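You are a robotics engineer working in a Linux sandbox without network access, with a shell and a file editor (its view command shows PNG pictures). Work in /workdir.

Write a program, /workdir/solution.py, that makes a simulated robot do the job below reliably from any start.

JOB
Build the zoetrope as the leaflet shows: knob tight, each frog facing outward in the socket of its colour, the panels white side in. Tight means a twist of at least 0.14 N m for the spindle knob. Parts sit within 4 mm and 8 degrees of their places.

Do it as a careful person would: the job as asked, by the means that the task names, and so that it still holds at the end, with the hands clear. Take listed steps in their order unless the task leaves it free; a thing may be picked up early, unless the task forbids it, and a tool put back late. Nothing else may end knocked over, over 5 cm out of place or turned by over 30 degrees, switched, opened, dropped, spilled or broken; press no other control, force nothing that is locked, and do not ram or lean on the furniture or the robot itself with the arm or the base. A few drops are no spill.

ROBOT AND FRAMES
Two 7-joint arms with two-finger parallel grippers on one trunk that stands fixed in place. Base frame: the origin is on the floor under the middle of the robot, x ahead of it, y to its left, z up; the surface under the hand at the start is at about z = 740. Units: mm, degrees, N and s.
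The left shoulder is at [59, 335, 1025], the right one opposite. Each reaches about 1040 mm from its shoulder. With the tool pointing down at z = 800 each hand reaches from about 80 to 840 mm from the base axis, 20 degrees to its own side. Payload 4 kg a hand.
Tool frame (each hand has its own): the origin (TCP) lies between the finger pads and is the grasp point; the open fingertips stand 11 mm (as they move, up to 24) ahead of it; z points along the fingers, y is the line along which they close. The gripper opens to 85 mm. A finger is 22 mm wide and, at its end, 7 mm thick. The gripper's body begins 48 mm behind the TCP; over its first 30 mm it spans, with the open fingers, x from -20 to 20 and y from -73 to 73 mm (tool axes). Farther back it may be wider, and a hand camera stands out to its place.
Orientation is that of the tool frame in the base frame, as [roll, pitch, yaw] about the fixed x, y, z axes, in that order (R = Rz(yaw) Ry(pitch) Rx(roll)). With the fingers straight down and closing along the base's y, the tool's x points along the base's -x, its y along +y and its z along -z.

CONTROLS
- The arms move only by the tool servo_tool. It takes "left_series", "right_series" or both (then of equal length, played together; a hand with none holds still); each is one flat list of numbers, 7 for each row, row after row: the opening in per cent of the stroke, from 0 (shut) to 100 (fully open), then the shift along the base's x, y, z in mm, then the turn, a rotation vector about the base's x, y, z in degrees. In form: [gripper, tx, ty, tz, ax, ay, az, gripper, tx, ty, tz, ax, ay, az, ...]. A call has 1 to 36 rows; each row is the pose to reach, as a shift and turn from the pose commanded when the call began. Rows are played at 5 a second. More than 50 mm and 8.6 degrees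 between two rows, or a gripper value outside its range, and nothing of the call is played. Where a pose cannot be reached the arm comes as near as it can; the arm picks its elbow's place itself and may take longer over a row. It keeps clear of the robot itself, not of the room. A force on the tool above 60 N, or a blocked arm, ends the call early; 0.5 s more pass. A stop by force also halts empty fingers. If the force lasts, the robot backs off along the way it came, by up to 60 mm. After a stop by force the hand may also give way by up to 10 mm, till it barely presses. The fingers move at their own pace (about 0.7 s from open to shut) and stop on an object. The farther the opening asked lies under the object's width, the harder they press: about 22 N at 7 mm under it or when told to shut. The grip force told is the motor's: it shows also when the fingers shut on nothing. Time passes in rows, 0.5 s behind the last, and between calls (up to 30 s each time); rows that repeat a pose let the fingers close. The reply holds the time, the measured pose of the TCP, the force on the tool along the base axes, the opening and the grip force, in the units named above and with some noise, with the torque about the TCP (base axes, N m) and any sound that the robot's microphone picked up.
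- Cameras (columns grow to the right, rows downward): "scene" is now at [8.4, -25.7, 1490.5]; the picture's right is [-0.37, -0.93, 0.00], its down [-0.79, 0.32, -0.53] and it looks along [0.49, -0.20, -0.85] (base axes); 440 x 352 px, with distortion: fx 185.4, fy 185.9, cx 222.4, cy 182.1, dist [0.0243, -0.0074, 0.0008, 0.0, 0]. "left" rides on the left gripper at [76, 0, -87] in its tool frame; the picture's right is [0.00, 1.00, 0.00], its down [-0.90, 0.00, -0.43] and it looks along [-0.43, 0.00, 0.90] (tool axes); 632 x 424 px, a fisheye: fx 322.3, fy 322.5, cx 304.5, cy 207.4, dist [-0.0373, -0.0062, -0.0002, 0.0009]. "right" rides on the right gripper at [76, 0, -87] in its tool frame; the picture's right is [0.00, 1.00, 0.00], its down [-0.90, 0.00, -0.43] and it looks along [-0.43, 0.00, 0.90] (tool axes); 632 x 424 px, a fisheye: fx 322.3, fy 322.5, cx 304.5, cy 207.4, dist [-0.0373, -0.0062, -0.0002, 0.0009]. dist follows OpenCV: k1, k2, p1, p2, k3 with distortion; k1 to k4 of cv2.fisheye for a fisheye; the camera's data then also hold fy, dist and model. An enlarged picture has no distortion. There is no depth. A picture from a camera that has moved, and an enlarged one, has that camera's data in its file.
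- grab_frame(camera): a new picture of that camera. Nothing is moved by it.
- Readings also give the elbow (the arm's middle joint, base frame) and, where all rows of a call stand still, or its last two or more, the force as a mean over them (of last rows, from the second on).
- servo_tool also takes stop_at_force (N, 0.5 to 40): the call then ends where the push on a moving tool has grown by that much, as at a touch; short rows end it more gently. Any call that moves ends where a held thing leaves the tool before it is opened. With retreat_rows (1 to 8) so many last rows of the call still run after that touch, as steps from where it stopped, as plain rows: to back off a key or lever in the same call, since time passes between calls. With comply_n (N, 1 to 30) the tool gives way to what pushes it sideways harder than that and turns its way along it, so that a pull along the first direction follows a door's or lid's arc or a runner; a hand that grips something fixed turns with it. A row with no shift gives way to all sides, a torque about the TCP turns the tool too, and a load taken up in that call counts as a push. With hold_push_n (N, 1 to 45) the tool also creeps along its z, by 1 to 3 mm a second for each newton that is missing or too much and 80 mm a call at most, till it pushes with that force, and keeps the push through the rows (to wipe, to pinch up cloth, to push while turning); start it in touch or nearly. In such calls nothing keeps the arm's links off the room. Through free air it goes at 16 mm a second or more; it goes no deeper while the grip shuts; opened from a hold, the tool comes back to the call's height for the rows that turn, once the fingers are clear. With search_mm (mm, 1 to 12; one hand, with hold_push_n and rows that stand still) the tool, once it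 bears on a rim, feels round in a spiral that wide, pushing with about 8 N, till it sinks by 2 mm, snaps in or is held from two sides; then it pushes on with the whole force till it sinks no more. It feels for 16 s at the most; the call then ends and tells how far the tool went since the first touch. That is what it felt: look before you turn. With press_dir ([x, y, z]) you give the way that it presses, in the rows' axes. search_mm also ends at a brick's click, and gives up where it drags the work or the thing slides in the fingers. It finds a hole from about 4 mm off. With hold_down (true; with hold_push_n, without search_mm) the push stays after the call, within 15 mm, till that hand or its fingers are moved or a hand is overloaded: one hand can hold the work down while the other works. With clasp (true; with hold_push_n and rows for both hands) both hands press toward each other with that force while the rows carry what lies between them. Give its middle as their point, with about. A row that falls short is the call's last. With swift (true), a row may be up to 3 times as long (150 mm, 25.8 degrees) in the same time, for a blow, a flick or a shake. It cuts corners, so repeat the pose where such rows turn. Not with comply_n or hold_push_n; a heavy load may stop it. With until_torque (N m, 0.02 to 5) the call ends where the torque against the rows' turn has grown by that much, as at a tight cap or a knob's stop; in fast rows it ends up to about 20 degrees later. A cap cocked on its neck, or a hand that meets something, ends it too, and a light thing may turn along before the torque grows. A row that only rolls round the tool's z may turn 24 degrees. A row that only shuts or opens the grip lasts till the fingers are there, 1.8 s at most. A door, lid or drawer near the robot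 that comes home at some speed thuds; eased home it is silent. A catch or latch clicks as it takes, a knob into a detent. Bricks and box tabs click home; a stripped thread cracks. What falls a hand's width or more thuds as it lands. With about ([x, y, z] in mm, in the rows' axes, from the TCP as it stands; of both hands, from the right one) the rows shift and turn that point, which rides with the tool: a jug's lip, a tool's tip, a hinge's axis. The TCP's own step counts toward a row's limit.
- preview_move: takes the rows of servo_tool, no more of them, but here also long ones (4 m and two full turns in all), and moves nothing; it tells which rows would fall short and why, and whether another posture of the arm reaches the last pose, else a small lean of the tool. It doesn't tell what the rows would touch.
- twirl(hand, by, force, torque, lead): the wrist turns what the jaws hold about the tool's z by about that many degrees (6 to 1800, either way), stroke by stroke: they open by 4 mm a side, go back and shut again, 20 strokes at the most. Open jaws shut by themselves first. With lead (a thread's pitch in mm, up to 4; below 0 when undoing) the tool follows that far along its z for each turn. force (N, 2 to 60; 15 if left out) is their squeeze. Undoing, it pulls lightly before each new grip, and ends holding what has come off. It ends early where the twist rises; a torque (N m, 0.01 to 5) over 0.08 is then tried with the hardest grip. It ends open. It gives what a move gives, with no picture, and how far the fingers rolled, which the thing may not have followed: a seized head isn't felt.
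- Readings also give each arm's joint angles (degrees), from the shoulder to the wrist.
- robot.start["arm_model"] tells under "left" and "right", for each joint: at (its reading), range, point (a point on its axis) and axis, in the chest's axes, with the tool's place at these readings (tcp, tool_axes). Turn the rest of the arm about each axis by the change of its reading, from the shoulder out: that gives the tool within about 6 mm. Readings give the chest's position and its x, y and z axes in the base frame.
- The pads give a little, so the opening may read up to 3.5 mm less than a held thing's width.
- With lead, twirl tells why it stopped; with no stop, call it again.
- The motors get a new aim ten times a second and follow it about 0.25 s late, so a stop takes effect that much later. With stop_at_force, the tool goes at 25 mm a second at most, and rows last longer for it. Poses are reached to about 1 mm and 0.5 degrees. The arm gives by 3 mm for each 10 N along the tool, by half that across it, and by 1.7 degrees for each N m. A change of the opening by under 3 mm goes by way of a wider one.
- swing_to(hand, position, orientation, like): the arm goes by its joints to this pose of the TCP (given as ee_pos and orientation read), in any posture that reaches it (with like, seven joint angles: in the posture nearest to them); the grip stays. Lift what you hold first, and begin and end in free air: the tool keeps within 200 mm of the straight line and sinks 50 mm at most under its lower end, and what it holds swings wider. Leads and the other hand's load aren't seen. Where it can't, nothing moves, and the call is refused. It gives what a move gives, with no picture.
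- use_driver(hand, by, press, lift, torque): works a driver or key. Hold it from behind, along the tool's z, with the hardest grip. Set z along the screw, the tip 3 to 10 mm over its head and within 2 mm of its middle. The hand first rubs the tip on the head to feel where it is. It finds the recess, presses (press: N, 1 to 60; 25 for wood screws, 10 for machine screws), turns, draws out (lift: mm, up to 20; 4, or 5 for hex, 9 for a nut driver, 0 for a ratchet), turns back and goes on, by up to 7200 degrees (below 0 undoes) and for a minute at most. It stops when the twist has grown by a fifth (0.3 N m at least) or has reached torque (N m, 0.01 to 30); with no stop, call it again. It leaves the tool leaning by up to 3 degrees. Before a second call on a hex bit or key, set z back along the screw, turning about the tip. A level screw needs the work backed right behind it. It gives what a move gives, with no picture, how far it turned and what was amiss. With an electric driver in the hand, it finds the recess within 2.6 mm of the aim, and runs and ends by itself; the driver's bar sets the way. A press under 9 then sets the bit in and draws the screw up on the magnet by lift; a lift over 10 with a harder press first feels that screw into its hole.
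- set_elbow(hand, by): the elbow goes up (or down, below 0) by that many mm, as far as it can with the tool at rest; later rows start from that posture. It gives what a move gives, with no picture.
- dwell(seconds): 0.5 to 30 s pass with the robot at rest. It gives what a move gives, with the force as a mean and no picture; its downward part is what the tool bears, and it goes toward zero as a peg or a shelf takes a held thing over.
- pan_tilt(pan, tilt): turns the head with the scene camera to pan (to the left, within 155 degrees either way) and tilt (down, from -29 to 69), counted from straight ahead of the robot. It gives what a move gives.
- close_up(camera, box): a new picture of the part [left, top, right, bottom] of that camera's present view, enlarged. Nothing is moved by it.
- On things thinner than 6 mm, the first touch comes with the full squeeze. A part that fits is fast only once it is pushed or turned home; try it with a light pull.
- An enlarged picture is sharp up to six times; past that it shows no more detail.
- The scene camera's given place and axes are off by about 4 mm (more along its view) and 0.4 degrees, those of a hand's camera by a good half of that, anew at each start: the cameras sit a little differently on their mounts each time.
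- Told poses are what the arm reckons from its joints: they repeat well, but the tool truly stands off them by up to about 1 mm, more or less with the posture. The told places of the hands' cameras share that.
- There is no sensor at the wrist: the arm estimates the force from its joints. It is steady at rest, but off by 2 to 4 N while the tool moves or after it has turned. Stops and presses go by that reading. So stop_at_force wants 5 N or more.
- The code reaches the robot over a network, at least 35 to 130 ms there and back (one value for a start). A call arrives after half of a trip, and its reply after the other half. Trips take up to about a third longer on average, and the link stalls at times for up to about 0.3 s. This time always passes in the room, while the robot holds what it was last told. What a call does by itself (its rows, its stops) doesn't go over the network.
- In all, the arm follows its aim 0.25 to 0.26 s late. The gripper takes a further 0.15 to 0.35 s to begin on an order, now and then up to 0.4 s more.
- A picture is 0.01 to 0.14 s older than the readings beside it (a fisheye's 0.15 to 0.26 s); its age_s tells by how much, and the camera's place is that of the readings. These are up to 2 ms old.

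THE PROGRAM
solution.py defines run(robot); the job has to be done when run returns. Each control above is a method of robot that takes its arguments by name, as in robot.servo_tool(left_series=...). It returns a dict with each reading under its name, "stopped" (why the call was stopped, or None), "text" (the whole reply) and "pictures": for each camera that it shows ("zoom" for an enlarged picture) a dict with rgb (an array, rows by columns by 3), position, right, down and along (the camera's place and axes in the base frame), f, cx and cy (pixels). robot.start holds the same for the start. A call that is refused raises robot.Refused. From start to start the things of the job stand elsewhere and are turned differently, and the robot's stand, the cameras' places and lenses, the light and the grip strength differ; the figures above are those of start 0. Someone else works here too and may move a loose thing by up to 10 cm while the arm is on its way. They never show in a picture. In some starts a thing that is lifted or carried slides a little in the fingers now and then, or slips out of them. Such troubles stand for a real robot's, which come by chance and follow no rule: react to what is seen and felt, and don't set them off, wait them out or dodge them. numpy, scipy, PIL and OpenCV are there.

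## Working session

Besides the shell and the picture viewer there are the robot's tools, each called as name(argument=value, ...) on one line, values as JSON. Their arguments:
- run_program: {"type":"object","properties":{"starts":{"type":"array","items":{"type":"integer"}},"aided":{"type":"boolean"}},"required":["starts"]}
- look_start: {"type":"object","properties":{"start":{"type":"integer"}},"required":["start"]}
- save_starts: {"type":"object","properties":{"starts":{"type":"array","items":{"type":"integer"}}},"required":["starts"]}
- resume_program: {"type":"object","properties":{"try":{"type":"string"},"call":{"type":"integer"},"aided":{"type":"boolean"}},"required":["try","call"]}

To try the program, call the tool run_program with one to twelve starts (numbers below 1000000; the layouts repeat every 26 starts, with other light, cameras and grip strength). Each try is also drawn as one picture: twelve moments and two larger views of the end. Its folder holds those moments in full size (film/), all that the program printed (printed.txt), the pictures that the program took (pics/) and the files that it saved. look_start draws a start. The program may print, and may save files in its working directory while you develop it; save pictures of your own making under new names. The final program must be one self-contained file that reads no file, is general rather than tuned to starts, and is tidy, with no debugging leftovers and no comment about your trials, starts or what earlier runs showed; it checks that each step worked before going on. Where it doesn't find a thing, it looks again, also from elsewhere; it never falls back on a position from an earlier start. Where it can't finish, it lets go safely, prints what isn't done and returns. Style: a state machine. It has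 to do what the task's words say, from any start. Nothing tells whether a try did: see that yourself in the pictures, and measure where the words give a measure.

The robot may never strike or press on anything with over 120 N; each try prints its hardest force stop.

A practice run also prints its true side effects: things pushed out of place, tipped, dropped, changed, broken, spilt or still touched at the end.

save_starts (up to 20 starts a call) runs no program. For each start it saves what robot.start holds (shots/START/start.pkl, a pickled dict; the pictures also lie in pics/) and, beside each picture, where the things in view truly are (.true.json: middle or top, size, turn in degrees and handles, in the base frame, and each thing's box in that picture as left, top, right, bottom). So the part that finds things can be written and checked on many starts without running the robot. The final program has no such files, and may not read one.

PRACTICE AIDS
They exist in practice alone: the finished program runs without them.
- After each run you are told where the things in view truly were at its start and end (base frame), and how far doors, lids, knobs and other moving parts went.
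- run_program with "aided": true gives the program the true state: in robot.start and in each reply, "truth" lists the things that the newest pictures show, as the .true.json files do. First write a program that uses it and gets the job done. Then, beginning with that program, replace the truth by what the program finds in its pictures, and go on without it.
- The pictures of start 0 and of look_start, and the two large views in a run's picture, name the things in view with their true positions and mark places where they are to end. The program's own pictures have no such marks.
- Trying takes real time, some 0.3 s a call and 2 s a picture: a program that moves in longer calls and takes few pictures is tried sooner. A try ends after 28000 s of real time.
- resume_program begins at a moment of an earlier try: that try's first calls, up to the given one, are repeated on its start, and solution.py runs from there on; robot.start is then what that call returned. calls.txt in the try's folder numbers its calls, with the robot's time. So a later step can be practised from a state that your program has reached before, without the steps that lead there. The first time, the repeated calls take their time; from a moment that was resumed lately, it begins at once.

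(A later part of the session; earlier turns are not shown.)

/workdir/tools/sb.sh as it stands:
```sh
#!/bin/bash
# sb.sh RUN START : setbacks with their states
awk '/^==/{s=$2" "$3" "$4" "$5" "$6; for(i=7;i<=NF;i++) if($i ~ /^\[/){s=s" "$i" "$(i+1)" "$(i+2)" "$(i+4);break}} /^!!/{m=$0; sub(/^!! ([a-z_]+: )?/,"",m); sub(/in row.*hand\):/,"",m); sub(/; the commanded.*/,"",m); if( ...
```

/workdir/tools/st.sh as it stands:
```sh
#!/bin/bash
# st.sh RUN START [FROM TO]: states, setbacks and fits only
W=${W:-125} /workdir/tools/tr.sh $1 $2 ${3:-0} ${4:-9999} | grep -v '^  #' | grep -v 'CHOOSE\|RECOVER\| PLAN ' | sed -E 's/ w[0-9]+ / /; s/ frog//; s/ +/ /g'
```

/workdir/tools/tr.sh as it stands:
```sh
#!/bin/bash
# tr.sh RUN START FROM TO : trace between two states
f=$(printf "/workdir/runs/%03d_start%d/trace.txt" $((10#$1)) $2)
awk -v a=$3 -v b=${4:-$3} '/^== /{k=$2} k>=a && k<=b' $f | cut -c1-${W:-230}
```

```bash
cd /workdir/tools; ./sb.sh 25 94; ./st.sh 25 94 186 232
```

```text
56 CARRY yellow left [579 208 740] t0 | left arm stopped  held thing left tool
70 CARRY blue left [495 38 751] t0 | test drop blue [414 -185 916] y-8 t179
78 INSERT teal right [373 -284 802] t0 | teal has turned in fingers
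81 INSERT teal right [373 -284 803] t0 | teal has turned in fingers
84 INSERT teal right [373 -284 802] t0 | teal has turned in fingers
88 LOCATE teal right [406 -18 747] t0 | teal is not where it was
158 CARRY panel 2 right [310 159 751] t0 | test drop panel 2 [445 -14 953] y29 t179
183 CARRY panel 1 left [272 159 751] t0 | test drop panel 1 [317 -224 975] y-165 t168
194 RELEASE panel 1 left [252 -305 781] t0 | panel 1 is not seen in its seat
199 PICK panel 1 left [255 -305 779] t2 | panel 1 is not where it was
204 PICK panel 1 left [250 -313 772] t6 | panel 1 is not where it was
209 PICK panel 1 left [256 -304 779] t2 | panel 1 is not where it was
223 FINISH left t2165 w3592 | The zoetrope is built.
== 187 LOCATE panel 1 right t1898.4 [308.8 -203.9 836.0] y127.8 t89.9 m0.46 
 refit m0.97 d[ 0.1 0.1 -0.3] r[ 0. -0. 0.] tip [ 0.1 0.1 -0.3]
 platter [331.2 -234.4 772.3] y131.8 t0.0 d [ 0.1 0.1 -0.3] 0.0
 refit m0.21 d[ 0. 0.1 -0.1] r[-0.8 0.4 1.7] tip [ 0.7 1.3 -0.1]
 refit m0.38 d[ -2.8 1.7 -10.3] r[ 0.4 16.4 -0.2] tip [ 23.2 1.2 -14. ]
== 189 PICK panel 1 right t1923.7 [308.3 -203.2 836.4] y127.5 t89.4 m0.55 c37.9 stNone spin0.0
 refit m0.49 d[-3.8 0.5 -0. ] r[ 0.4 -0.1 -0.2] tip [-3.8 0.8 -0.2]
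 refit m0.54 d[-2.7 1.9 3.9] r[ 0.6 -1.7 0.4] tip [-2.7 1.2 1.1]
== 190 OFFER panel 1 right t1950.5 [305.8 -206.1 836.7] y127.7 t89.6 m0.55 
 refit m0.44 d[3.8 4.9 3.8] r[ 1.1 -1.7 -0.9] tip [1. 2.8 4.4]
 refit m0.35 d[ 0.7 -1. -1.7] r[-0.9 0.7 -1.3] tip [ 1.8 0. -2. ]
== 191 TAKE_OVER panel 1 right t1963.5 [538.1 96.6 896.7] y174.0 t43.5 m0.55 
 refit m0.48 d[ 0.7 -0.2 0.2] r[-0.2 -0.4 0.7] tip [0.5 0.7 0.6]
 refit m0.65 d[-1. -0.4 0.2] r[-0.4 0.7 0.8] tip [-0. 1. -0.5]
== 192 CARRY panel 1 left t1979.8 [537.2 96.7 897.2] y173.3 t44.1 m0.55 
 refit m0.94 d[ 0.8 -0.6 0.5] r[ 0. -0. -0.4] tip [ 0.8 -0.6 0.5]
 platter [331.9 -235.0 772.8] y131.4 t0.0 d [ 0.8 -0.6 0.5] -0.4
 refit m0.82 d[0.4 0.2 4.9] r[-0.3 -4.4 0.2] tip [-6.6 0.7 4.6]
 refit m0.93 d[-0.1 -0.2 -0.1] r[ 0. -0. -0.] tip [-0.1 -0.2 -0.1]
 platter [331.8 -235.2 772.7] y131.4 t0.0 d [-0.1 -0.2 -0.1] -0.0
 refit m0.89 d[ 0.2 -0.6 -0.5] r[ 0. -0.1 0.1] tip [ 0. -0.6 -0.5]
== 193 INSERT panel 1 left t2003.4 [236.3 -318.8 808.7] y41.4 t0.4 m0.55 c0.0 st2 spin0.0
== 194 RELEASE panel 1 left t2012.3 [252.3 -305.1 781.6] y41.5 t0.4 m0.55 
 refit m0.36 d[-0.8 1.1 0.2] r[-0. -0. 0.5] tip [-0.8 1.1 0.2]
 refit m0.73 d[ 0.2 -0.5 -0.3] r[-0. -0. -0.3] tip [ 0.2 -0.5 -0.3]
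 refit m0.72 d[ 0.2 -0.5 -0.3] r[-0. -0. -0.4] tip [ 0.2 -0.5 -0.3]
 platter [332.0 -234.7 772.4] y134.6 t0.0 d [ 0.2 0.5 -0.3] 3.2
 refit m0.43 d[2.6 0. 1.1] r[ 0.4 0.1 -0.7] tip [ 2.8 -0.5 1.1]
 refit m0.77 d[ 8.1 -7.6 -6.1] r[2.4 0.7 3.3] tip [ 9.2 -11.5 -6.2]
!! release: the panel 1 is not seen in its seat
== 197 LOCATE panel 1 left t2022.9 [255.0 -294.4 784.6] y41.3 t2.5 m0.55 
 refit m0.79 d[-0.9 0.7 -0.1] r[-0. 0. 0.] tip [-0.9 0.7 -0.1]
 platter [331.1 -233.9 772.3] y134.6 t0.0 d [-0.9 0.7 -0.1] 0.0
 refit m0.45 d[ 1.3 0.2 -1.6] r[ 0. -1.2 2.3] tip [-0.6 0.1 -1.6]
 refit m0.63 d[ 5.3 -0.7 -0.6] r[ 1.3 -2.2 2.8] tip [ 1.8 -2.9 -0.7]
 refit m0.63 d[-0.1 0. -0.3] r[ 0. -0.2 0. ] tip [ 0.2 0. -0.3]
== 199 PICK panel 1 left t2028.4 [255.1 -305.0 779.1] y41.9 t2.4 m0.63 c5.1 st2 spin0.0
 refit m0.37 d[ 5.1 -2. -0. ] r[ 0. -0.2 -0.5] tip [ 4.8 -2.1 -0. ]
 refit m0.65 d[-1.6 -2.3 -0.2] r[ 2.5 -20.5 -0.5] tip [-33.9 -6. -5.6]
!! pick: the panel 1 is not where it was
== 202 LOCATE panel 1 left t2046.2 [273.6 -334.0 784.7] y41.3 t19.9 m0.63 
 refit m0.75 d[ 0.2 -0. 0.1] r[ 0. 0. -0.] tip [ 0.2 -0. 0.1]
 platter [331.3 -234.0 772.4] y134.6 t0.0 d [ 0.2 -0. 0.1] -0.0
 refit m0.42 d[-2. -0.8 -0. ] r[ 0. -0.3 2.1] tip [-2.5 -0.9 -0. ]
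 refit m0.62 d[ 2.4 -2.7 5.9] r[-4.4 -6.4 2.4] tip [-7.9 4.1 5.1]
 refit m0.68 d[-0. -0. -0.9] r[1.8 1.4 0. ] tip [-2.2 2.9 -1.2]
== 204 PICK panel 1 left t2052.7 [250.9 -313.9 772.1] y42.2 t6.4 m0.68 c17.9 st2 spin0.0
 refit m0.47 d[-1.5 0.1 -0. ] r[-0.1 -0.1 0.3] tip [-1.5 0.2 0. ]
 refit m0.86 d[ 2. 1.3 -4.8] r[-6.2 1.2 0.1] tip [ 3.9 11.2 -4.2]
!! pick: the panel 1 is not where it was
== 207 LOCATE panel 1 left t2069.5 [256.2 -303.3 776.3] y42.3 t0.9 m0.68 
 refit m0.80 d[0.1 0.1 0. ] r[0. 0. 0.] tip [0.1 0.1 0. ]
 platter [331.4 -233.9 772.4] y134.6 t0.0 d [0.1 0.1 0. ] 0.0
 refit m0.44 d[ 1.1 0.1 -1.1] r[-0.3 -0.9 2.5] tip [-0.3 0.5 -1.1]
 refit m0.61 d[ 5.5 0. -2.4] r[ 1.9 -2.5 2.9] tip [ 1.6 -3.2 -2.5]
 refit m0.62 d[0.2 0. 0.2] r[ 0.2 -0.8 0.1] tip [1.5 0.2 0.1]
== 209 PICK panel 1 left t2075.0 [256.3 -304.8 779.4] y41.8 t2.4 m0.62 c5.2 st2 spin0.0
 refit m0.36 d[ 6.3 -2.7 -0. ] r[-0. -0.1 -0.5] tip [ 6.2 -2.6 -0. ]
 refit m0.52 d[ 2.8 0.6 -6.7] r[ 1.6 -11.3 3. ] tip [-15.1 -2.3 -8.1]
!! pick: the panel 1 is not where it was
== 212 LOCATE panel 1 left t2092.5 [264.8 -317.4 787.6] y38.4 t10.4 m0.62 
 refit m0.82 d[-0.1 -0. 0. ] r[-0. 0. 0.] tip [-0.1 -0. 0. ]
 platter [331.3 -233.9 772.4] y134.6 t0.0 d [-0.1 -0. 0. ] 0.0
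 refit m0.39 d[-0.2 -0.9 4.6] r[-0.8 -1. 0. ] tip [-1.9 0.3 4.6]
 refit m0.71 d[ 2.3 -2. 6.2] r[-1.2 -7.2 2.4] tip [-9.3 -0.3 5.5]
 refit m0.69 d[-0.3 0.2 -0.8] r[ 0.1 0.2 -0. ] tip [-0.7 0.4 -0.8]
== 214 PICK panel 1 left t2098.9 [248.3 -314.3 772.1] y42.1 t7.3 m0.69 c17.8 st2 spin0.0
 refit m0.47 d[-0.8 0.3 -0. ] r[-0.1 -0. 0.1] tip [-0.8 0.4 0. ]
 refit m0.61 d[ 0.8 1.1 -0.2] r[-6.7 -6.5 -1.3] tip [-9.7 12. -0.2]
== 215 CARRY panel 1 left t2125.2 [249.2 -314.5 772.1] y42.0 t7.3 m0.69 
 refit m0.93 d[ 0.5 -0.4 0. ] r[ 0. 0. -0.] tip [ 0.5 -0.4 0. ]
 platter [331.8 -234.3 772.4] y134.6 t0.0 d [ 0.5 -0.4 0. ] -0.0
 refit m0.69 d[ 0.1 0.5 -3. ] r[-0.3 -3.9 0.4] tip [-6.2 1. -3.2]
 refit m0.90 d[-0. -0.6 0.3] r[ 0. -0. -0.] tip [-0. -0.6 0.3]
 platter [331.8 -234.9 772.7] y134.6 t0.0 d [-0. -0.6 0.3] -0.0
 refit m0.75 d[-0. -0.8 -0.2] r[ 0.1 -0.2 0. ] tip [-0.4 -0.9 -0.2]
== 216 INSERT panel 1 left t2134.7 [243.0 -322.6 809.0] y44.6 t0.4 m0.69 c0.0 st2 spin0.0
== 217 RELEASE panel 1 left t2142.2 [257.3 -310.6 777.0] y44.5 t0.9 m0.69 
 refit m0.85 d[ 0.2 0.2 -0.1] r[ 0. 0. -0.1] tip [ 0.2 0.2 -0.1]
 platter [331.9 -234.6 772.6] y134.5 t0.0 d [ 0.2 0.2 -0.1] -0.1
 refit m0.70 d[2.6 0.2 1.7] r[0.6 0.2 0.5] tip [ 2.9 -0.6 1.7]
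== 219 INSPECT left t2147.4 
 refit m0.83 d[-0.8 0.4 -0.8] r[ 0. -0. -0.] tip [-0.8 0.4 -0.8]
 refit m1.05 d[ 0.7 -0.3 1.1] r[0.3 0.8 0.1] tip [ 1.1 -0.5 1.1]
 refit m1.00 d[ 0.1 -0.2 0. ] r[0.1 0.5 0.2] tip [ 0.4 -0.2 0. ]
 refit m0.97 d[ 0.3 -0.2 -0. ] r[-0.5 -0.4 0.4] tip [-0. 0.2 -0. ]
 refit m0.97 d[ 0.4 -0. 1.2] r[-0.1 0.1 -0.5] tip [0.5 0.1 1.2]
 refit m0.94 d[ 0.8 -0.1 0.9] r[ 0.1 0.2 -0.3] tip [ 1. -0.3 0.9]
 refit m1.00 d[ 0.9 -0.1 0.5] r[0.2 0.8 0.1] tip [ 1.8 -0.3 0.6]
 refit m1.07 d[ 0.7 -0.1 0.9] r[ 0.3 0.1 -0.1] tip [ 0.7 -0.3 0.9]
 refit m1.06 d[ 0.6 -0. 0.3] r[ 0.2 0.8 -0.1] tip [ 1.1 -0.1 0.3]
 refit m0.34 d[ 0.2 -0.2 -0.3] r[ 1.2 1.6 -2.5] tip [ 2.8 -2.2 -0.4]
 refit m0.50 d[-3. 1.6 -3.4] r[-2.9 -3.5 0.9] tip [-8.6 6.1 -3.6]
 refit m0.85 d[-3.4 0.2 -0. ] r[-0.1 0.8 -0. ] tip [-2.1 0.3 -0. ]
 refit m0.88 d[-0.5 0.1 -0.1] r[-0.1 -1. 0.1] tip [-2.1 0.2 -0.1]
 refit m0.92 d[-0.6 -0.1 0.6] r[ 0.1 -0.3 0. ] tip [-1.2 -0.1 0.6]
 refit m0.88 d[-0.5 -0. 0.7] r[-0. -0.2 -0.1] tip [-0.9 0. 0.7]
 refit m0.78 d[-0.4 -0.1 0.5] r[ 0.1 -0.5 -0.1] tip [-1.2 -0.3 0.5]
 refit m0.76 d[-0.4 0.3 -0. ] r[-0.2 -0.8 0.1] tip [-1.8 0.6 -0. ]
 refit m0.64 d[-0.5 -0.3 0.8] r[-0.1 -0.3 -0.5] tip [-0.9 -0. 0.8]
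== 221 LOCATE panel 1 left t2154.3 [255.5 -308.4 777.8] y44.4 t0.0 m0.69 
 refit m0.75 d[0.6 0.5 0.4] r[-0. 0. 0.] tip [0.6 0.5 0.4]
 platter [331.8 -233.6 772.2] y134.5 t0.0 d [0.6 0.5 0.4] 0.0
 refit m0.73 d[-0. -0.3 7.5] r[ 0.3 1.1 -0.3] tip [ 1.7 -0.8 7.5]
== 223 FINISH left t2165.7 
!! The zoetrope is built.
```

```bash
cd /workdir/tools; cat ../runs/025_start94/printed.txt | tail -30; ls ../runs/025_start94/film; python3 replay.py 25 94 192 194 197 217 219 221 2>&1 | grep -v 'refit\|platter \['
```

```text
18 fitted carr:yellow carr:blue inse:teal inse:teal inse:teal loca:teal carr:p2 carr:p1 rele:p1 pick:p1 pick:p1 pick:p1
00_0s.png
01_52s.png
02_111s.png
03_166s.png
04_236s.png
05_493s.png
06_757s.png
07_1048s.png
08_1294s.png
09_1530s.png
10_1897s.png
11_2175s.png
192 CARRY -> State.INSERT [236.3 -318.8 808.7] y41.4 t0.4
!! release: the panel 1 is not seen in its seat
194 RELEASE -> State.RECOVER [255.0 -294.4 784.6] y41.3 t2.5
197 LOCATE -> State.PLAN [255.1 -305.0 779.1] y41.9 t2.4
217 RELEASE -> State.CHOOSE [256.3 -308.9 778.6] y44.5 t0.0
219 INSPECT -> State.CHOOSE 
221 LOCATE -> State.CHOOSE [256.8 -306.1 770.7] y44.8 t1.1
```

View /workdir/pics/a.png

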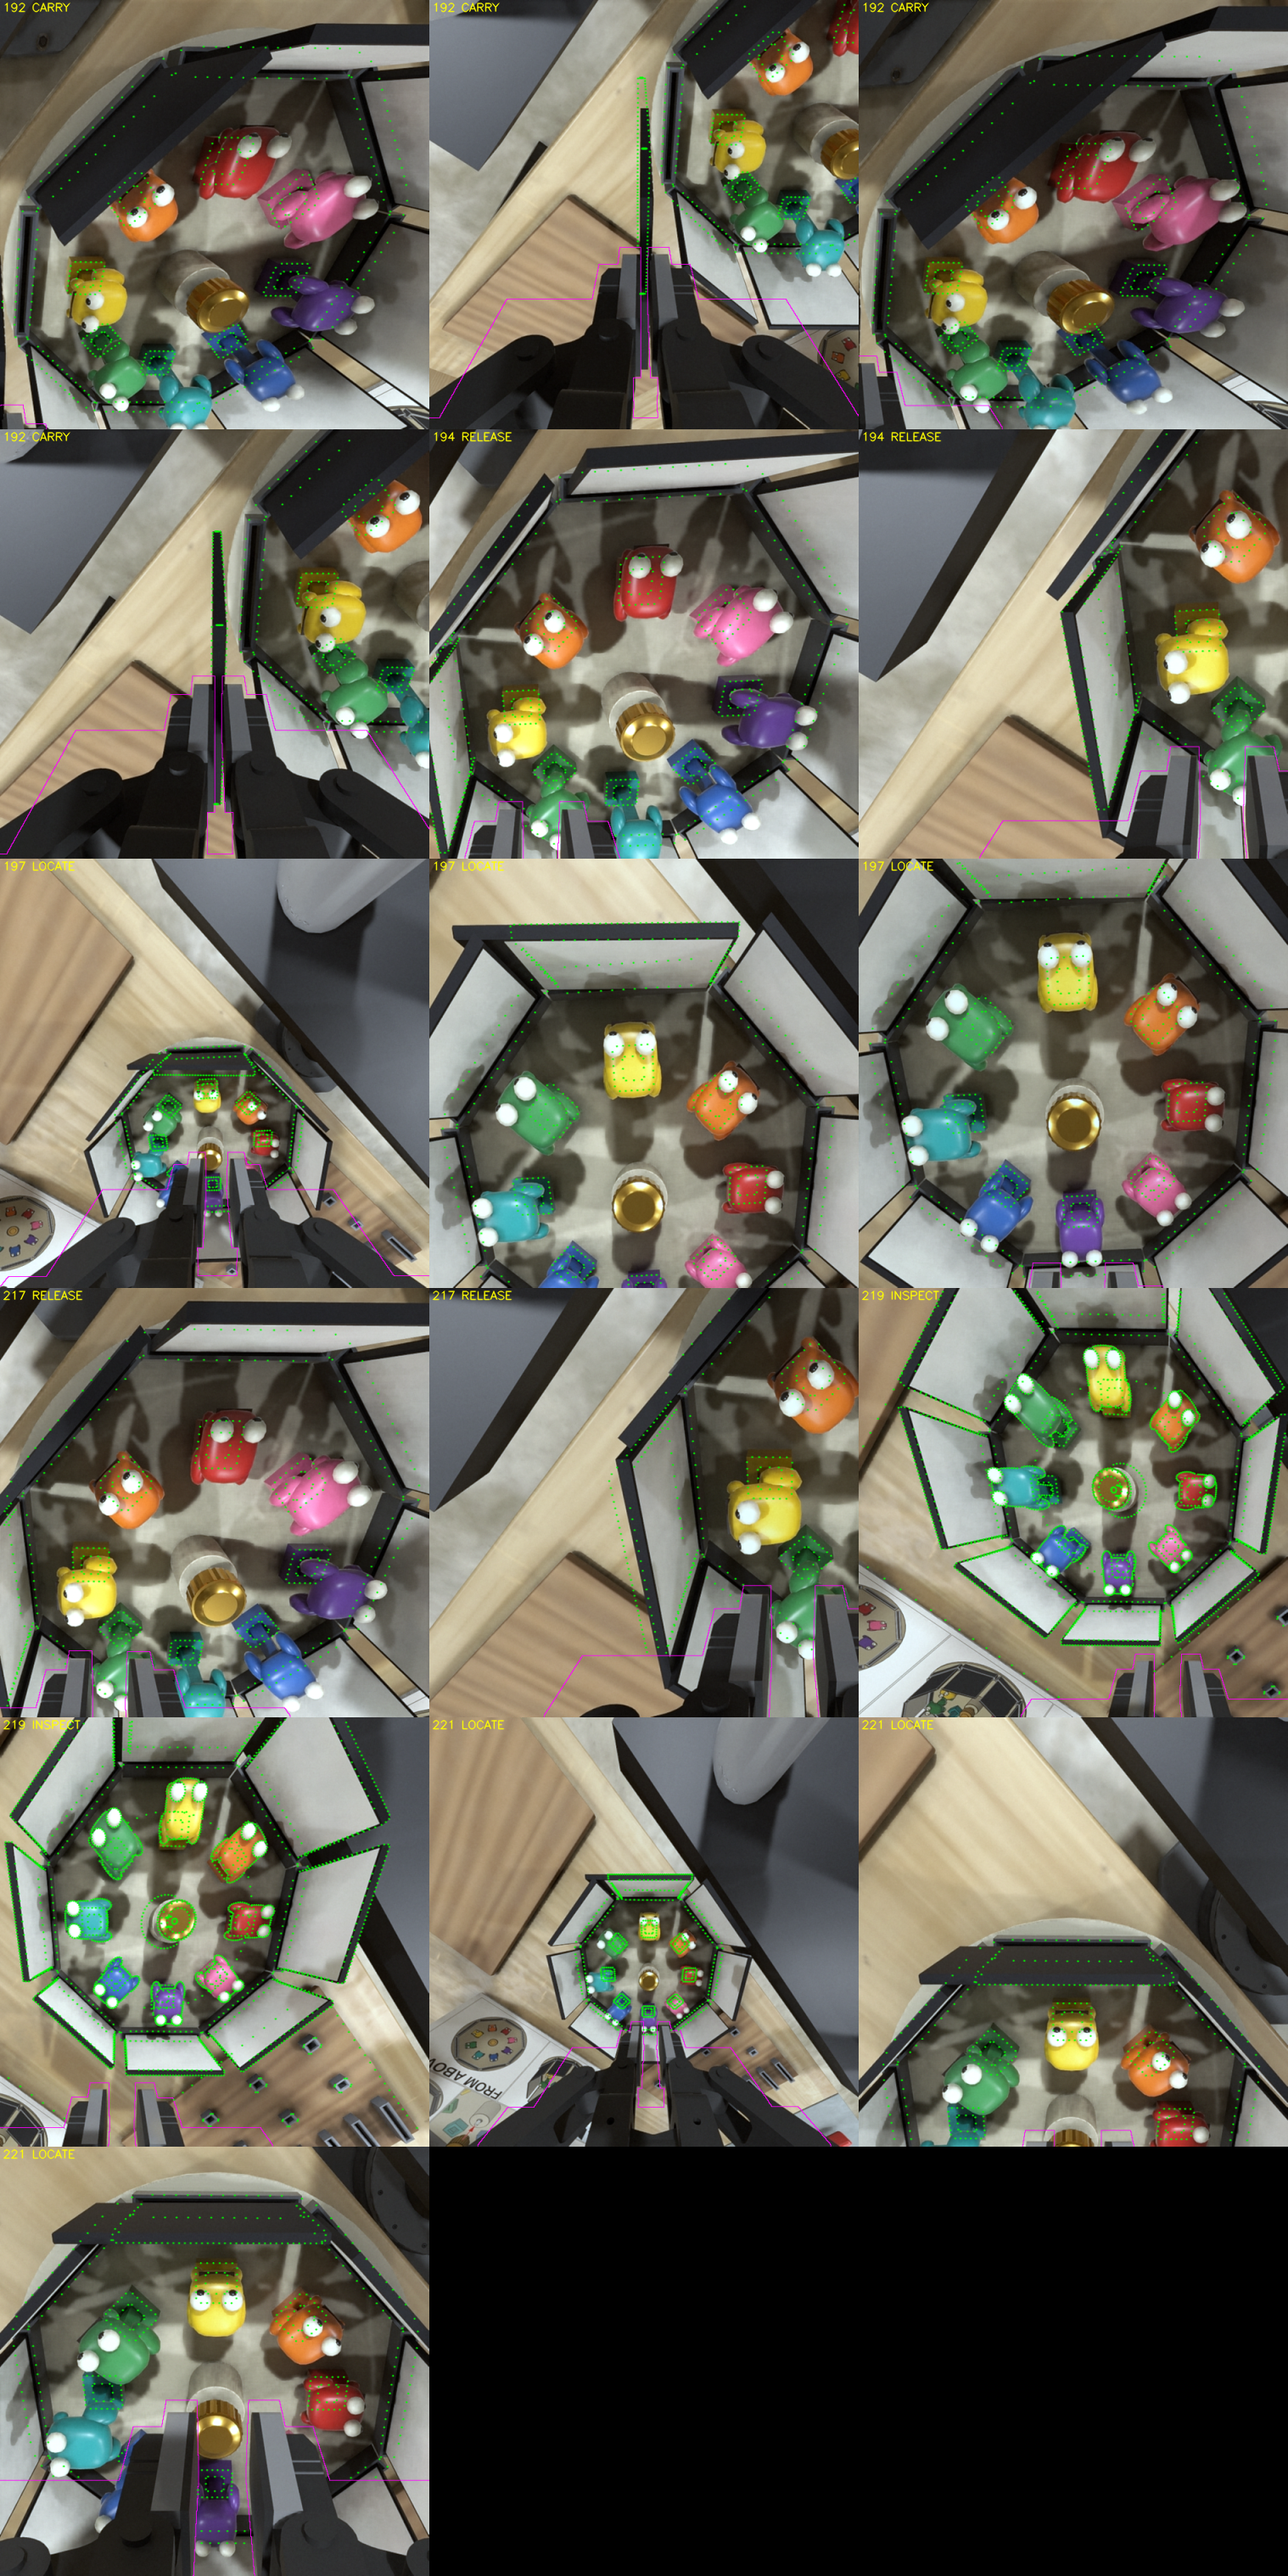

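```bash
cd /workdir; cat src/40_vision.py
```

```text
# --------------------------------------------------------------------------
# Finding things in pictures
# --------------------------------------------------------------------------

NOTHING = Fit(None, 0.0)


def best_fit(fits):
    return max(fits, key=lambda fit: fit.merit, default=NOTHING)


def distinct(poses, count, distance, angle):
    """The first so many poses that differ from each other by this distance or this angle."""
    chosen = []
    for pose in poses:
        if all(np.greater(pose.gap(other), (distance, angle)).any() for other in chosen):
            chosen.append(pose)
        if len(chosen) == count:
            break
    return chosen


def mount_error(view, tool, width):
    """The hand camera's offset from its told place, from how it sees the open fingers."""
    view.pose = view.told
    edges = np.concatenate([finger_edges(side, width) for side in (-1, 1)])
    tip, inner = tip_ahead(width), width / 2
    outline = np.array([(11, 6.5, -6), (11, 6.5, -10), (9.7, 4.5, -1.65), (9.7, 2, -1.65), (4, 0, 0), (-2, 0, 0),
                        (-11, 0, -8), (-11, 0, -14), (-11, 0, -20)]) + (0, inner, tip)
    core = np.array([4.0, inner, tip - 18])
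    shifts = block(*[np.arange(-7.5, 7.6, 0.75)] * 3)
    brightness = np.log(view.smooth.sum(2) + 30)
    contrast = 0
    for side in (-1, 1):
        at = view.project(tool(outline * (1, side, 1) + shifts[:, None]))
        inward = 2.5 * unit(view.project(tool(core * (1, side, 1) + shifts[:, None])) - at)
        step = view.sample(at - inward, brightness) - view.sample(at + inward, brightness)
        contrast = contrast + np.minimum(abs(step), 0.4).sum(1)
    starts = distinct((tool @ Pose(p=shift) for shift in shifts[np.argsort(-contrast)]), 12, 2.0, 1.0)
    prior = (0.01, 0.01, 0.01, 0.6, 0.6, 0.6)
    seen, share = best_fit(fit_pose([view], lambda *_: edges, start, (1.2, 0.8, 0.6), prior) for start in starts)
    return Fit(view.told.inv() @ tool @ seen.inv() @ view.told, share)


def find_fixture(view, thing, xs, ys, yaws):
    """Where on the table, within these ranges, a thing that stands flat is."""
    pose = hunt(view, thing.lines, np.arange(*xs, 5.0), np.arange(*ys, 5.0), yaws, TABLE)
    return fit_pose([view], thing.edges, pose, (5, 3, 1.5), LEVEL if len(yaws) > 1 else ROUND)


def wood_like(view, sample, others):
    """The mask of pixels whose tint is nearer to that at the sample points than to those at the others."""
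    tint = cv2.GaussianBlur(view.tints, (0, 0), 2.0)
    known = [np.median(view.sample(view.project(points), tint), 0) for points in [sample, *others]] + [(0, 0)]
    return np.argmin([np.linalg.norm(tint - value, axis=2) for value in known], 0) == 0


SOCKET_TOPS = np.array([socket(rectangle(8.3, 8.3, 11, 2, 2)[:, 0]) for socket in Platter.SOCKETS])


def socket_merit(view, pose):
    """How much of the sockets' tops has the right colour, if the platter has this pose."""
    return np.mean([view.sample(at, coloured(view, colour)) * view.shows(at)
                    for colour, at in zip(COLOURS, view.project(pose(SOCKET_TOPS)))])


def find_platter(view, height, near=None):
    """The rough pose of a platter that stands level at this height, from the ring of coloured sockets."""
    masks = [coloured(view, colour) for colour in COLOURS]
    seeds = [] if near is None else [(np.r_[near[:2], height], np.zeros(3))]
    for mask, top in zip(masks, SOCKET_TOPS):
        seeds += [(blob.place, top.mean(0)) for blob in blobs(view, mask, height + top[0, 2], 60)[:8]]
    if not seeds:
        return NOTHING
    places, anchors = np.array(seeds).transpose(1, 0, 2)
    blur = 1.5 * view.scale(places[0])
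    masks = [cv2.GaussianBlur(mask.astype(np.float32), (0, 0), min(blur, 8.0)) for mask in masks]
    best = NOTHING
    for yaw in np.arange(0, 360, 1.5):
        spin = Pose.upright((0, 0, 0), yaw)
        centres = places - spin(anchors)
        merit = np.mean([view.sample(at, mask) * view.shows(at) for mask, at in zip(
            masks, view.project(centres[None, :, None] + spin(SOCKET_TOPS)[:, None]))], (0, 2))
        if merit.max() > best.merit:
            best = Fit(spin.shifted(centres[merit.argmax()]), merit.max())
    return best


def lean_platter(views, pose):
    """A rough pose of the platter, shifted and tilted until its sockets are at the patches of their colours."""
    middles = np.array([socket(UP * 7) for socket in Platter.SOCKETS])
    seen = []
    for view, (colour, middle) in itertools.product(views, zip(COLOURS, middles)):
        patches = [centroid(blob.mask) for blob in blobs(view, coloured(view, colour), pose(middle)[2], 250)]
        seen += [(view, middle, patch, view.scale(pose(middle))) for patch in patches
                 if norm(view.on_level(patch, pose(middle)[2]) - pose(middle)) < 30]

    def residuals(step):
        return np.ravel([(view.project(pose.nudged(step)(middle)) - patch) / scale for view, middle, patch, scale in seen])

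    if len(seen) < 6:
        return pose
    return pose.nudged(solve(residuals, solve(residuals, np.zeros(6), 6, 10.0, FREE), 8, 2.0, FREE))


class Sighting:
    """A frog in one view: what speaks, pixel by pixel, for its skin and for its eyes.

    lookalikes are convex bodies of the frog's colour, given in the base frame.
    """

    RADIUS, COARSE = 72.0, 0.6

    def __init__(self, view, frog, point, lookalikes):
        self.frog, self.lookalikes = frog, lookalikes
        self.scale = float(np.clip(view.scale(point), 1.5, 4.0))
        self.view = view = view.around(point, self.RADIUS, self.scale)
        shown = view.shows(view.grid, 0)
        self.telling = view.without(lookalikes).blind == 0
        own = cv2.morphologyEx(coloured(view, *frog.tints) * shown, cv2.MORPH_OPEN, disc(1.2 * self.scale))
        count, labels, _, centres = cv2.connectedComponentsWithStats(cv2.dilate(own, disc(4 * self.scale)))
        off = np.linalg.norm(centres - view.centre, axis=1) / self.scale
        skin = (own * np.where(self.telling, 1.0, 0.3)).astype(np.float32)
        weights = np.bincount(labels.ravel(), skin.ravel(), count) * np.exp(-np.nan_to_num(off / 35) ** 2)
        self.mask = own * (labels == weights.argmax())
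        self.skin = skin * self.mask
        self.area = (self.mask * self.telling).sum() / self.scale ** 2
        self.centre = centroid(self.skin)
        self.purity = (self.skin * coloured(view, frog.colour)).sum() / (self.skin.sum() + 1)

        pallor = view.smooth.min(2)
        pale = pallor > 1.25 * cv2.morphologyEx(pallor, cv2.MORPH_OPEN, disc(13 * self.scale)) + 12
        pale &= coloured(view, "plain") > 0
        filled = cv2.morphologyEx(self.mask, cv2.MORPH_CLOSE, disc(3 * self.scale))
        unknown = (pale | (filled > 0) | (coloured(view, *COLOURS) > 0) | (view.smooth.max(2) < 30))
        self.evidence = np.dstack([np.zeros(pale.shape), np.where(self.mask, self.skin, np.where(unknown, -0.2, -1.0)),
                                   np.where(pale, 1.5, np.where(self.mask, -1.0, -0.4))]).astype(np.float32)
        self.evidence[~shown] = 0

    def sketch_merits(self, turns, places):
        """How well the frog's balls cover the evidence at each of many poses."""
        body, shrink = self.frog.body, self.COARSE / self.scale
        evidence = cv2.resize(self.evidence, None, fx=shrink, fy=shrink, interpolation=cv2.INTER_AREA)
        centres = body[:, :3] @ turns.transpose(0, 2, 1) + places[:, None]
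        pixels = np.round(((self.view.project(centres) + 0.5) * shrink - 0.5) * 16).astype(int).tolist()
        radii = np.round((body[:, 3] * self.COARSE - 0.3) * 16).astype(int).tolist()
        orders = np.argsort(-(centres @ self.view.pose.R[:, 2] - 0.5 * body[:, 3]), 1).tolist()
        merits = []
        for at, order in zip(pixels, orders):
            sketch = np.zeros(evidence.shape[:2] + (1,), np.uint8)
            for k in order:
                cv2.circle(sketch, at[k], radii[k], 1 + (k >= len(body) - 2), -1, cv2.LINE_8, 4)
            merits.append(np.take_along_axis(evidence, sketch, 2).sum())
        return np.array(merits) / self.COARSE ** 2 / (self.area + 100)

    def merit(self, pose):
        """How well the frog at this pose covers the evidence; about 1 at best."""
        frog, view = self.frog, self.view
        image = np.zeros(self.mask.shape + (1,), np.uint8)
        for cloud in frog.skin:
            Outline(cloud, pose, view).fill(image)
        eyes = np.concatenate(frog.eyes)
        for pixel in view.project(pose(eyes[~frog.behind_trunk(eyes, pose.inv()(view.pose.p))])):
            cv2.circle(image, np.round(pixel).astype(int).tolist(), round(0.6 * self.scale), 2, -1)
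        to_explain = self.skin[self.telling | (image[..., 0] > 0)].sum() + (image == 2).sum()
        return np.take_along_axis(self.evidence, image, 2).sum() / (to_explain + 1.0) * min(1.0, 0.6 + self.purity)


def refine_frog(sightings, pose, reaches, prior, frame=None, strictness=0.0):
    """Fits a frog to the outline of its colour, then to the edges; strictness is the weight of these in the merit."""
    frog, lookalikes = sightings[0].frog, sightings[0].lookalikes
    masks, views = zip(*((seen.view.showing(seen.mask), seen.view) for seen in sightings))
    pose, _ = fit_pose(masks, functools.partial(frog.skin_edges, lookalikes=lookalikes), pose, reaches, prior, frame)
    pose, share = fit_pose(views, functools.partial(frog.edges, lookalikes=lookalikes), pose, (1.5, 0.8), prior, frame)
    return Fit(pose, np.mean([seen.merit(pose) for seen in sightings]) + strictness * (share - 0.85))


STANDING_TURNS = np.array([turn(UP * yaw) for yaw in range(0, 360, 10)])
FALLEN_TURNS = np.array([turn(unit(np.cross(UP, axis)) * angle_between(UP, axis)) @ turn(UP * roll)
                         for axis in globe(130) if axis[2] < 0.85 for roll in range(0, 360, 30)])


def find_frog(sightings, ground=None):
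    """The pose of a frog, however it stands or lies. With one sighting only, it is taken to rest on the ground."""
    if min(seen.area for seen in sightings) < 60:
        return NOTHING
    frog = sightings[0].frog
    weights = frog.body[:-2, 3] ** 2
    middle = weights @ frog.body[:-2, :3] / weights.sum()

    def best_of(turns, count, prior):
        if len(sightings) > 1:
            centres = meeting_point([seen.view for seen in sightings], [seen.centre for seen in sightings])
        else:
            heights = ((middle - frog.body[:, :3]) @ turns[:, 2].T + frog.body[:, 3:]).max(0)
            centres = sightings[0].view.on_level(sightings[0].centre, ground + heights)
        places = centres - turns @ middle
        merits = sum(seen.sketch_merits(turns, places) for seen in sightings)
        starts = distinct((Pose(turns[k], places[k]) for k in np.argsort(-merits)), count, np.inf, 38)
        return best_fit(refine_frog(sightings, pose, (6, 4, 2.5), prior) for pose in starts)

    standing = best_of(STANDING_TURNS, 3, STANDING if len(sightings) > 1 else LEVEL)
    if standing.merit > 0.8:
        return standing
    prior = FREE if len(sightings) > 1 else STIFF
    fallen = best_of(FALLEN_TURNS, 6, prior)
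    for angle in (22, 12):
        starts = [fallen.pose.swung(axis * angle, middle) for axis in (EX, -EX, EY, -EY, UP, -UP)]
        fallen = best_fit([fallen] + [refine_frog(sightings, pose, (4, 3, 2), prior) for pose in starts])
    return fallen if fallen.merit > standing.merit + 0.05 else standing


KNOB_TURNS = [turn(EX * 180)] + [turn(UP * yaw) @ turn(EX * tilt) for yaw in range(0, 360, 30) for tilt in (58, 75, 90)]


def knob_likeness(view, knob, pose):
    """Whether a knob at this pose would be of brass, with a dark bore and an even cap; 1 at best."""
    brass = view.sample(view.project(pose(knob.middle + 11 * globe(90))), coloured(view, "brass")).mean()
    above = unit(pose.inv()(view.pose.p))[2]
    inner, outer = (view.sample(view.project(pose(arc(radius, knob.HEIGHT * (above > 0), 24)[:, 0]))).sum(1)
                    for radius in (2.0, 5.8))
    bore = np.percentile(inner, 25) < 0.45 * np.median(outer)
    return min(1.0, 0.4 + 2 * brass) * (1.0 if abs(above) < 0.5 or bore == (above < 0) else 0.5)


def knob_views(views, point):
    return [view.around(point, 45, float(np.clip(view.scale(point), 2.0, 4.0))) for view in views]


def find_knob(views, knob, point, ground=None):
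    """The pose of the knob seen near a point. With one view only, it is taken to rest on the ground."""
    views = knob_views(views, point)
    rim = arc(15, 0, 40)
    centres = []
    for view in views:
        facing = Pose(view.pose.R, view.pose.p + norm(point - view.pose.p) * view.pose.R[:, 2])
        x, y, z = facing.p
        found = hunt(view, placed(Pose(facing.R), rim), x + np.arange(-25, 25), y + np.arange(-25, 25), [0], z)
        centres.append(view.project(found.p))
    middle = meeting_point(views, centres) if ground is None else views[0].on_level(centres[0], ground + knob.middle[2])

    def refine(pose, prior, frame=None):
        pose, share = fit_pose(views, knob.edges, pose, (3, 2, 1.5, 1), prior, frame, tolerance=0.5)
        return Fit(pose, share * np.mean([knob_likeness(view, knob, pose) for view in views]))

    standing = refine(Pose(p=middle - knob.middle), (0, 0, 0.1, 30, 30, 30) if ground is None else ROUND)
    if standing.merit > 0.8:
        return standing
    fallen = best_fit(refine(Pose(axes, middle - axes @ knob.middle), (FREE if ground is None else STIFF)[:5] + (30,))
                      for axes in KNOB_TURNS)
    if ground is None:
        fallen = best_fit([fallen, refit(refine, fallen.pose, fallen.pose @ Pose.upright(knob.middle, 90), ASKEW)])
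    return fallen if fallen.merit > standing.merit + 0.1 else standing


def face_brightness(views, pose, side, heights=range(40, 81, 10)):
    """How bright one side of a panel is at these heights, in the view that shows it best; None if none shows it."""
    view = max(views, key=lambda view: side * unit(pose.inv()(view.pose.p) - Panel.middle)[0])
    pixels = view.project(pose(block([2 * side], range(-30, 31, 6), heights)))
    pixels = pixels[view.shows(pixels)]
    if side * unit(pose.inv()(view.pose.p) - Panel.middle)[0] < 0.08 or not len(pixels):
        return None
    return float(np.median(view.sample(pixels).min(1)) / view.pale)


def white_side_first(views, pose):
    """The pose of a panel, turned so that its x looks out of the side that is white."""
    front, back = (face_brightness(views, pose, side) for side in (1, -1))
    if (Panel.DARK if front is None else front) >= (Panel.DARK if back is None else back):
        return pose
    return pose @ Pose.upright((0, 0, 0), 180)


def band_contrast(views, pose):
    """How much brighter a panel's white side is at its top than at its foot; 1 if they do not both show."""
    foot, top = (face_brightness(views, pose, 1, np.add(middle, (-3, 0, 3))) for middle in (9, 91))
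    return 1.0 if None in (foot, top) else (top + 0.05) / (foot + 0.05)


def right_way_up(views, pose):
    """The pose of a panel, white side first, and upended if that side shows its black band at the top."""
    pose = white_side_first(views, pose)
    return Panel.upended(pose) if band_contrast(views, pose) < 0.7 else pose


def panel_likeness(views, pose):
    """How much of a panel at this pose would be black or white as it should; less if little of its face shows."""
    right = shown = 0.0
    for view in views:
        facing = unit(pose.inv()(view.pose.p) - Panel.middle)[0]
        points = block([2 * np.sign(facing)], range(-32, 33, 8), range(5, 95, 8))
        pixels = view.project(pose(points))
        weights = view.shows(pixels) * min(1.0, abs(facing) / 0.5) / len(points)
        pale = view.sample(pixels).max(1) > Panel.DARK * view.pale
        grey = abs(view.sample(pixels, view.tints)).max(1) < 0.22
        right += weights @ (grey & (pale == ((facing > 0) & (points[:, 2] > Panel.BAND))))
        shown += weights.sum()
    return right / max(shown, 0.7)


def refine_panel(views, panel, pose, reaches, prior=FREE, frame=None):
    """Fits a panel to the edges in the views. Where it is seen edge on, no other edge may cross it."""
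    pose, merit = fit_pose(views, panel.edges, pose, reaches, prior, frame)
    for view in views:
        corners = panel.profile(pose.inv()(view.pose.p))
        if len(corners):
            start, end = view.project(pose(np.maximum(corners[[0, -1]], (-np.inf, -np.inf, panel.sunk(pose)))))
            pixels = np.linspace(start, end, 10 + int(min(norm(end - start), 999)))[4:-4]
            logs = np.log(view.sample(pixels[view.shows(pixels)]) + 25)
            merit -= min(0.3, np.maximum(np.linalg.norm(np.diff(logs, axis=0), axis=1) - 0.1, 0).sum() / 2)
    return Fit(pose, merit)


def corners(view):
    """Where two long straight edges meet in a view: the ray there, and a ray to a point on either edge."""
    logs = np.clip(80 * np.log(view.smooth.mean(2) / 12 + 1), 0, 255).astype(np.uint8)
    lines = cv2.createLineSegmentDetector().detect(logs)[0]
    lines = np.zeros((0, 2, 2)) if lines is None else lines.reshape(-1, 2, 2).astype(float)
    scale, found = view.scale(view.pose(UP * 280)), []
    lines = [line for line in lines if norm(line[1] - line[0]) > 14 * scale and view.shows(line.mean(0)[None])[0]]
    ends = lines + [line[::-1] for line in lines]
    for (a, far_a), (b, far_b) in itertools.permutations(ends, 2):
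        sides = np.array([unit(far_a - a), unit(far_b - b)]) if abs(a - b).max() < 16 * scale else np.zeros((2, 2))
        if np.linalg.det(sides) > 0.3:
            corner = a + sides[0] * np.linalg.solve(sides.T, b - a)[0]
            found.append(view.rays(np.array([corner, far_a, far_b])))
    return found


def panel_poses(views):
    """The poses that a panel could have at each right-angled corner that both views show."""
    eyes = np.array([view.pose.p for view in views])
    for rays in map(np.array, itertools.product(*map(corners, views))):
        ranges, miss = np.linalg.lstsq(rays[:, 0].T * (1, -1), eyes[1] - eyes[0], rcond=None)[:2]
        if miss.sum() > 9 or not 120 < ranges[0] < 450:
            continue
        planes = unit(np.cross(rays[:, :1], rays[:, 1:]))
        sure = np.linalg.norm(np.cross(*planes), axis=1).argmax()
        first = unit(np.cross(*planes[:, sure]))
        second = unit(np.cross(first, planes[0, 1 - sure]))
        if abs(second @ planes[1, 1 - sure]) < 0.05:
            sides = [side * np.sign(np.cross(rays[0, 0], side) @ planes[0, k])
                     for side, k in ((first, sure), (second, 1 - sure))]
            for y, z in (sides, sides[::-1]):
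                yield Pose(np.c_[np.cross(y, z), y, z], eyes[0] + ranges[0] * rays[0, 0] + Panel.HALF * y)


def find_panel(views, panel, pose):
    """A panel near a rough pose; where its band does not show, its upper end is taken for its top."""
    views = [view.around(pose(panel.middle), 100, min(3.0, view.scale(pose(panel.middle)))) for view in views]
    pose = right_way_up(views, pose if pose.tilt < 90 else panel.upended(pose))
    pose, _ = refine_panel(views, panel, pose, (7, 5, 3))
    pose = max(pose, pose.swung(180 * EX, panel.WHITE[:, 0].mean(0)), key=lambda pose: panel_likeness(views, pose))
    return refine_panel(views, panel, pose, (4, 2, 1))


Doubt = namedtuple("Doubt", "prior starts margin")


def doubt(prior, x=(0,), y=(0,), z=(0,), pitch=(0,), margin=0.03):
    """How a part may be off its expected pose.

    prior tells how firmly it is held there. It is fitted from each offset in
    turn, and a farther one must be better by the margin.
    """
    starts = np.array(list(itertools.product(x, y, z, [0], pitch, [0])), float)
    return Doubt(prior, sorted(starts, key=norm), margin)


# In the axes of a tool that points down.
IN_HAND = doubt((2.5, 1.5, 0.4, 1.0, 0.3, 1.0), z=(0, 5, -5, 10, 15), pitch=range(-12, 13, 3))
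BY_THE_HIPS = IN_HAND._replace(prior=(0.4, 1.5, 0.4, 1.0, 0.3, 1.0))
AT_REST = doubt((0.1, 0.1, 4.0, 2.0, 2.0, 0.3), x=(0, -2.5, 2.5), y=(0, -2.5, 2.5))
SEATED = doubt((1.5, 1.5, 0.3, 0.5, 0.5, 0.1), x=(0, -2.5, 2.5), z=(0, -5, -10, -15), margin=0.12)
MEASURED = doubt((1.5, 1.5, 1.5, 2.0, 2.0, 0.5))
ON_SPINDLE = doubt((0, 0, 1, 30, 30, 0), x=range(-4, 5, 2), y=range(-4, 5, 2))
LOOSE = doubt(FREE, x=(0, -2.5, 2.5), y=(0, -2.5, 2.5), z=(0, -5, 5))
OFFERED = doubt((0.3, 0.3, 0.3, 0.1, 0.1, 0.1), x=(0, -4, 4), y=(0, -4, 4))
ASKEW = Doubt((0.1,) * 6, sorted(np.random.default_rng(1).normal(0, (3, 1.5, 4, 5, 18, 3), (36, 6)), key=norm), 0.02)


def refit(refine, pose, frame, how):
    """The best that refine makes of a pose from the offsets of a doubt, in this frame; nearer ones are preferred."""
    best = Fit(pose, 0.0)
    for start in how.starts:
        there = frame.nudged(start)
        fit = refine(there @ frame.inv() @ pose, prior=how.prior, frame=there)
        best = fit if fit.merit > best.merit + how.margin else best
        if best.merit > 0.92:
            break
    return best
```

```bash
cd /workdir/tools; python3 replay.py 25 94 187 189 190 191 2>&1 | grep -v 'refit\|platter \['
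```

```text
187 LOCATE -> State.PLAN [308.3 -203.2 836.4] y127.5 t89.4
189 PICK -> State.OFFER [305.8 -206.1 836.7] y127.7 t89.6
190 OFFER -> State.TAKE_OVER [536.1 94.9 899.6] y173.3 t44.9
191 TAKE_OVER -> State.CARRY [537.2 96.7 897.2] y173.3 t44.1
```

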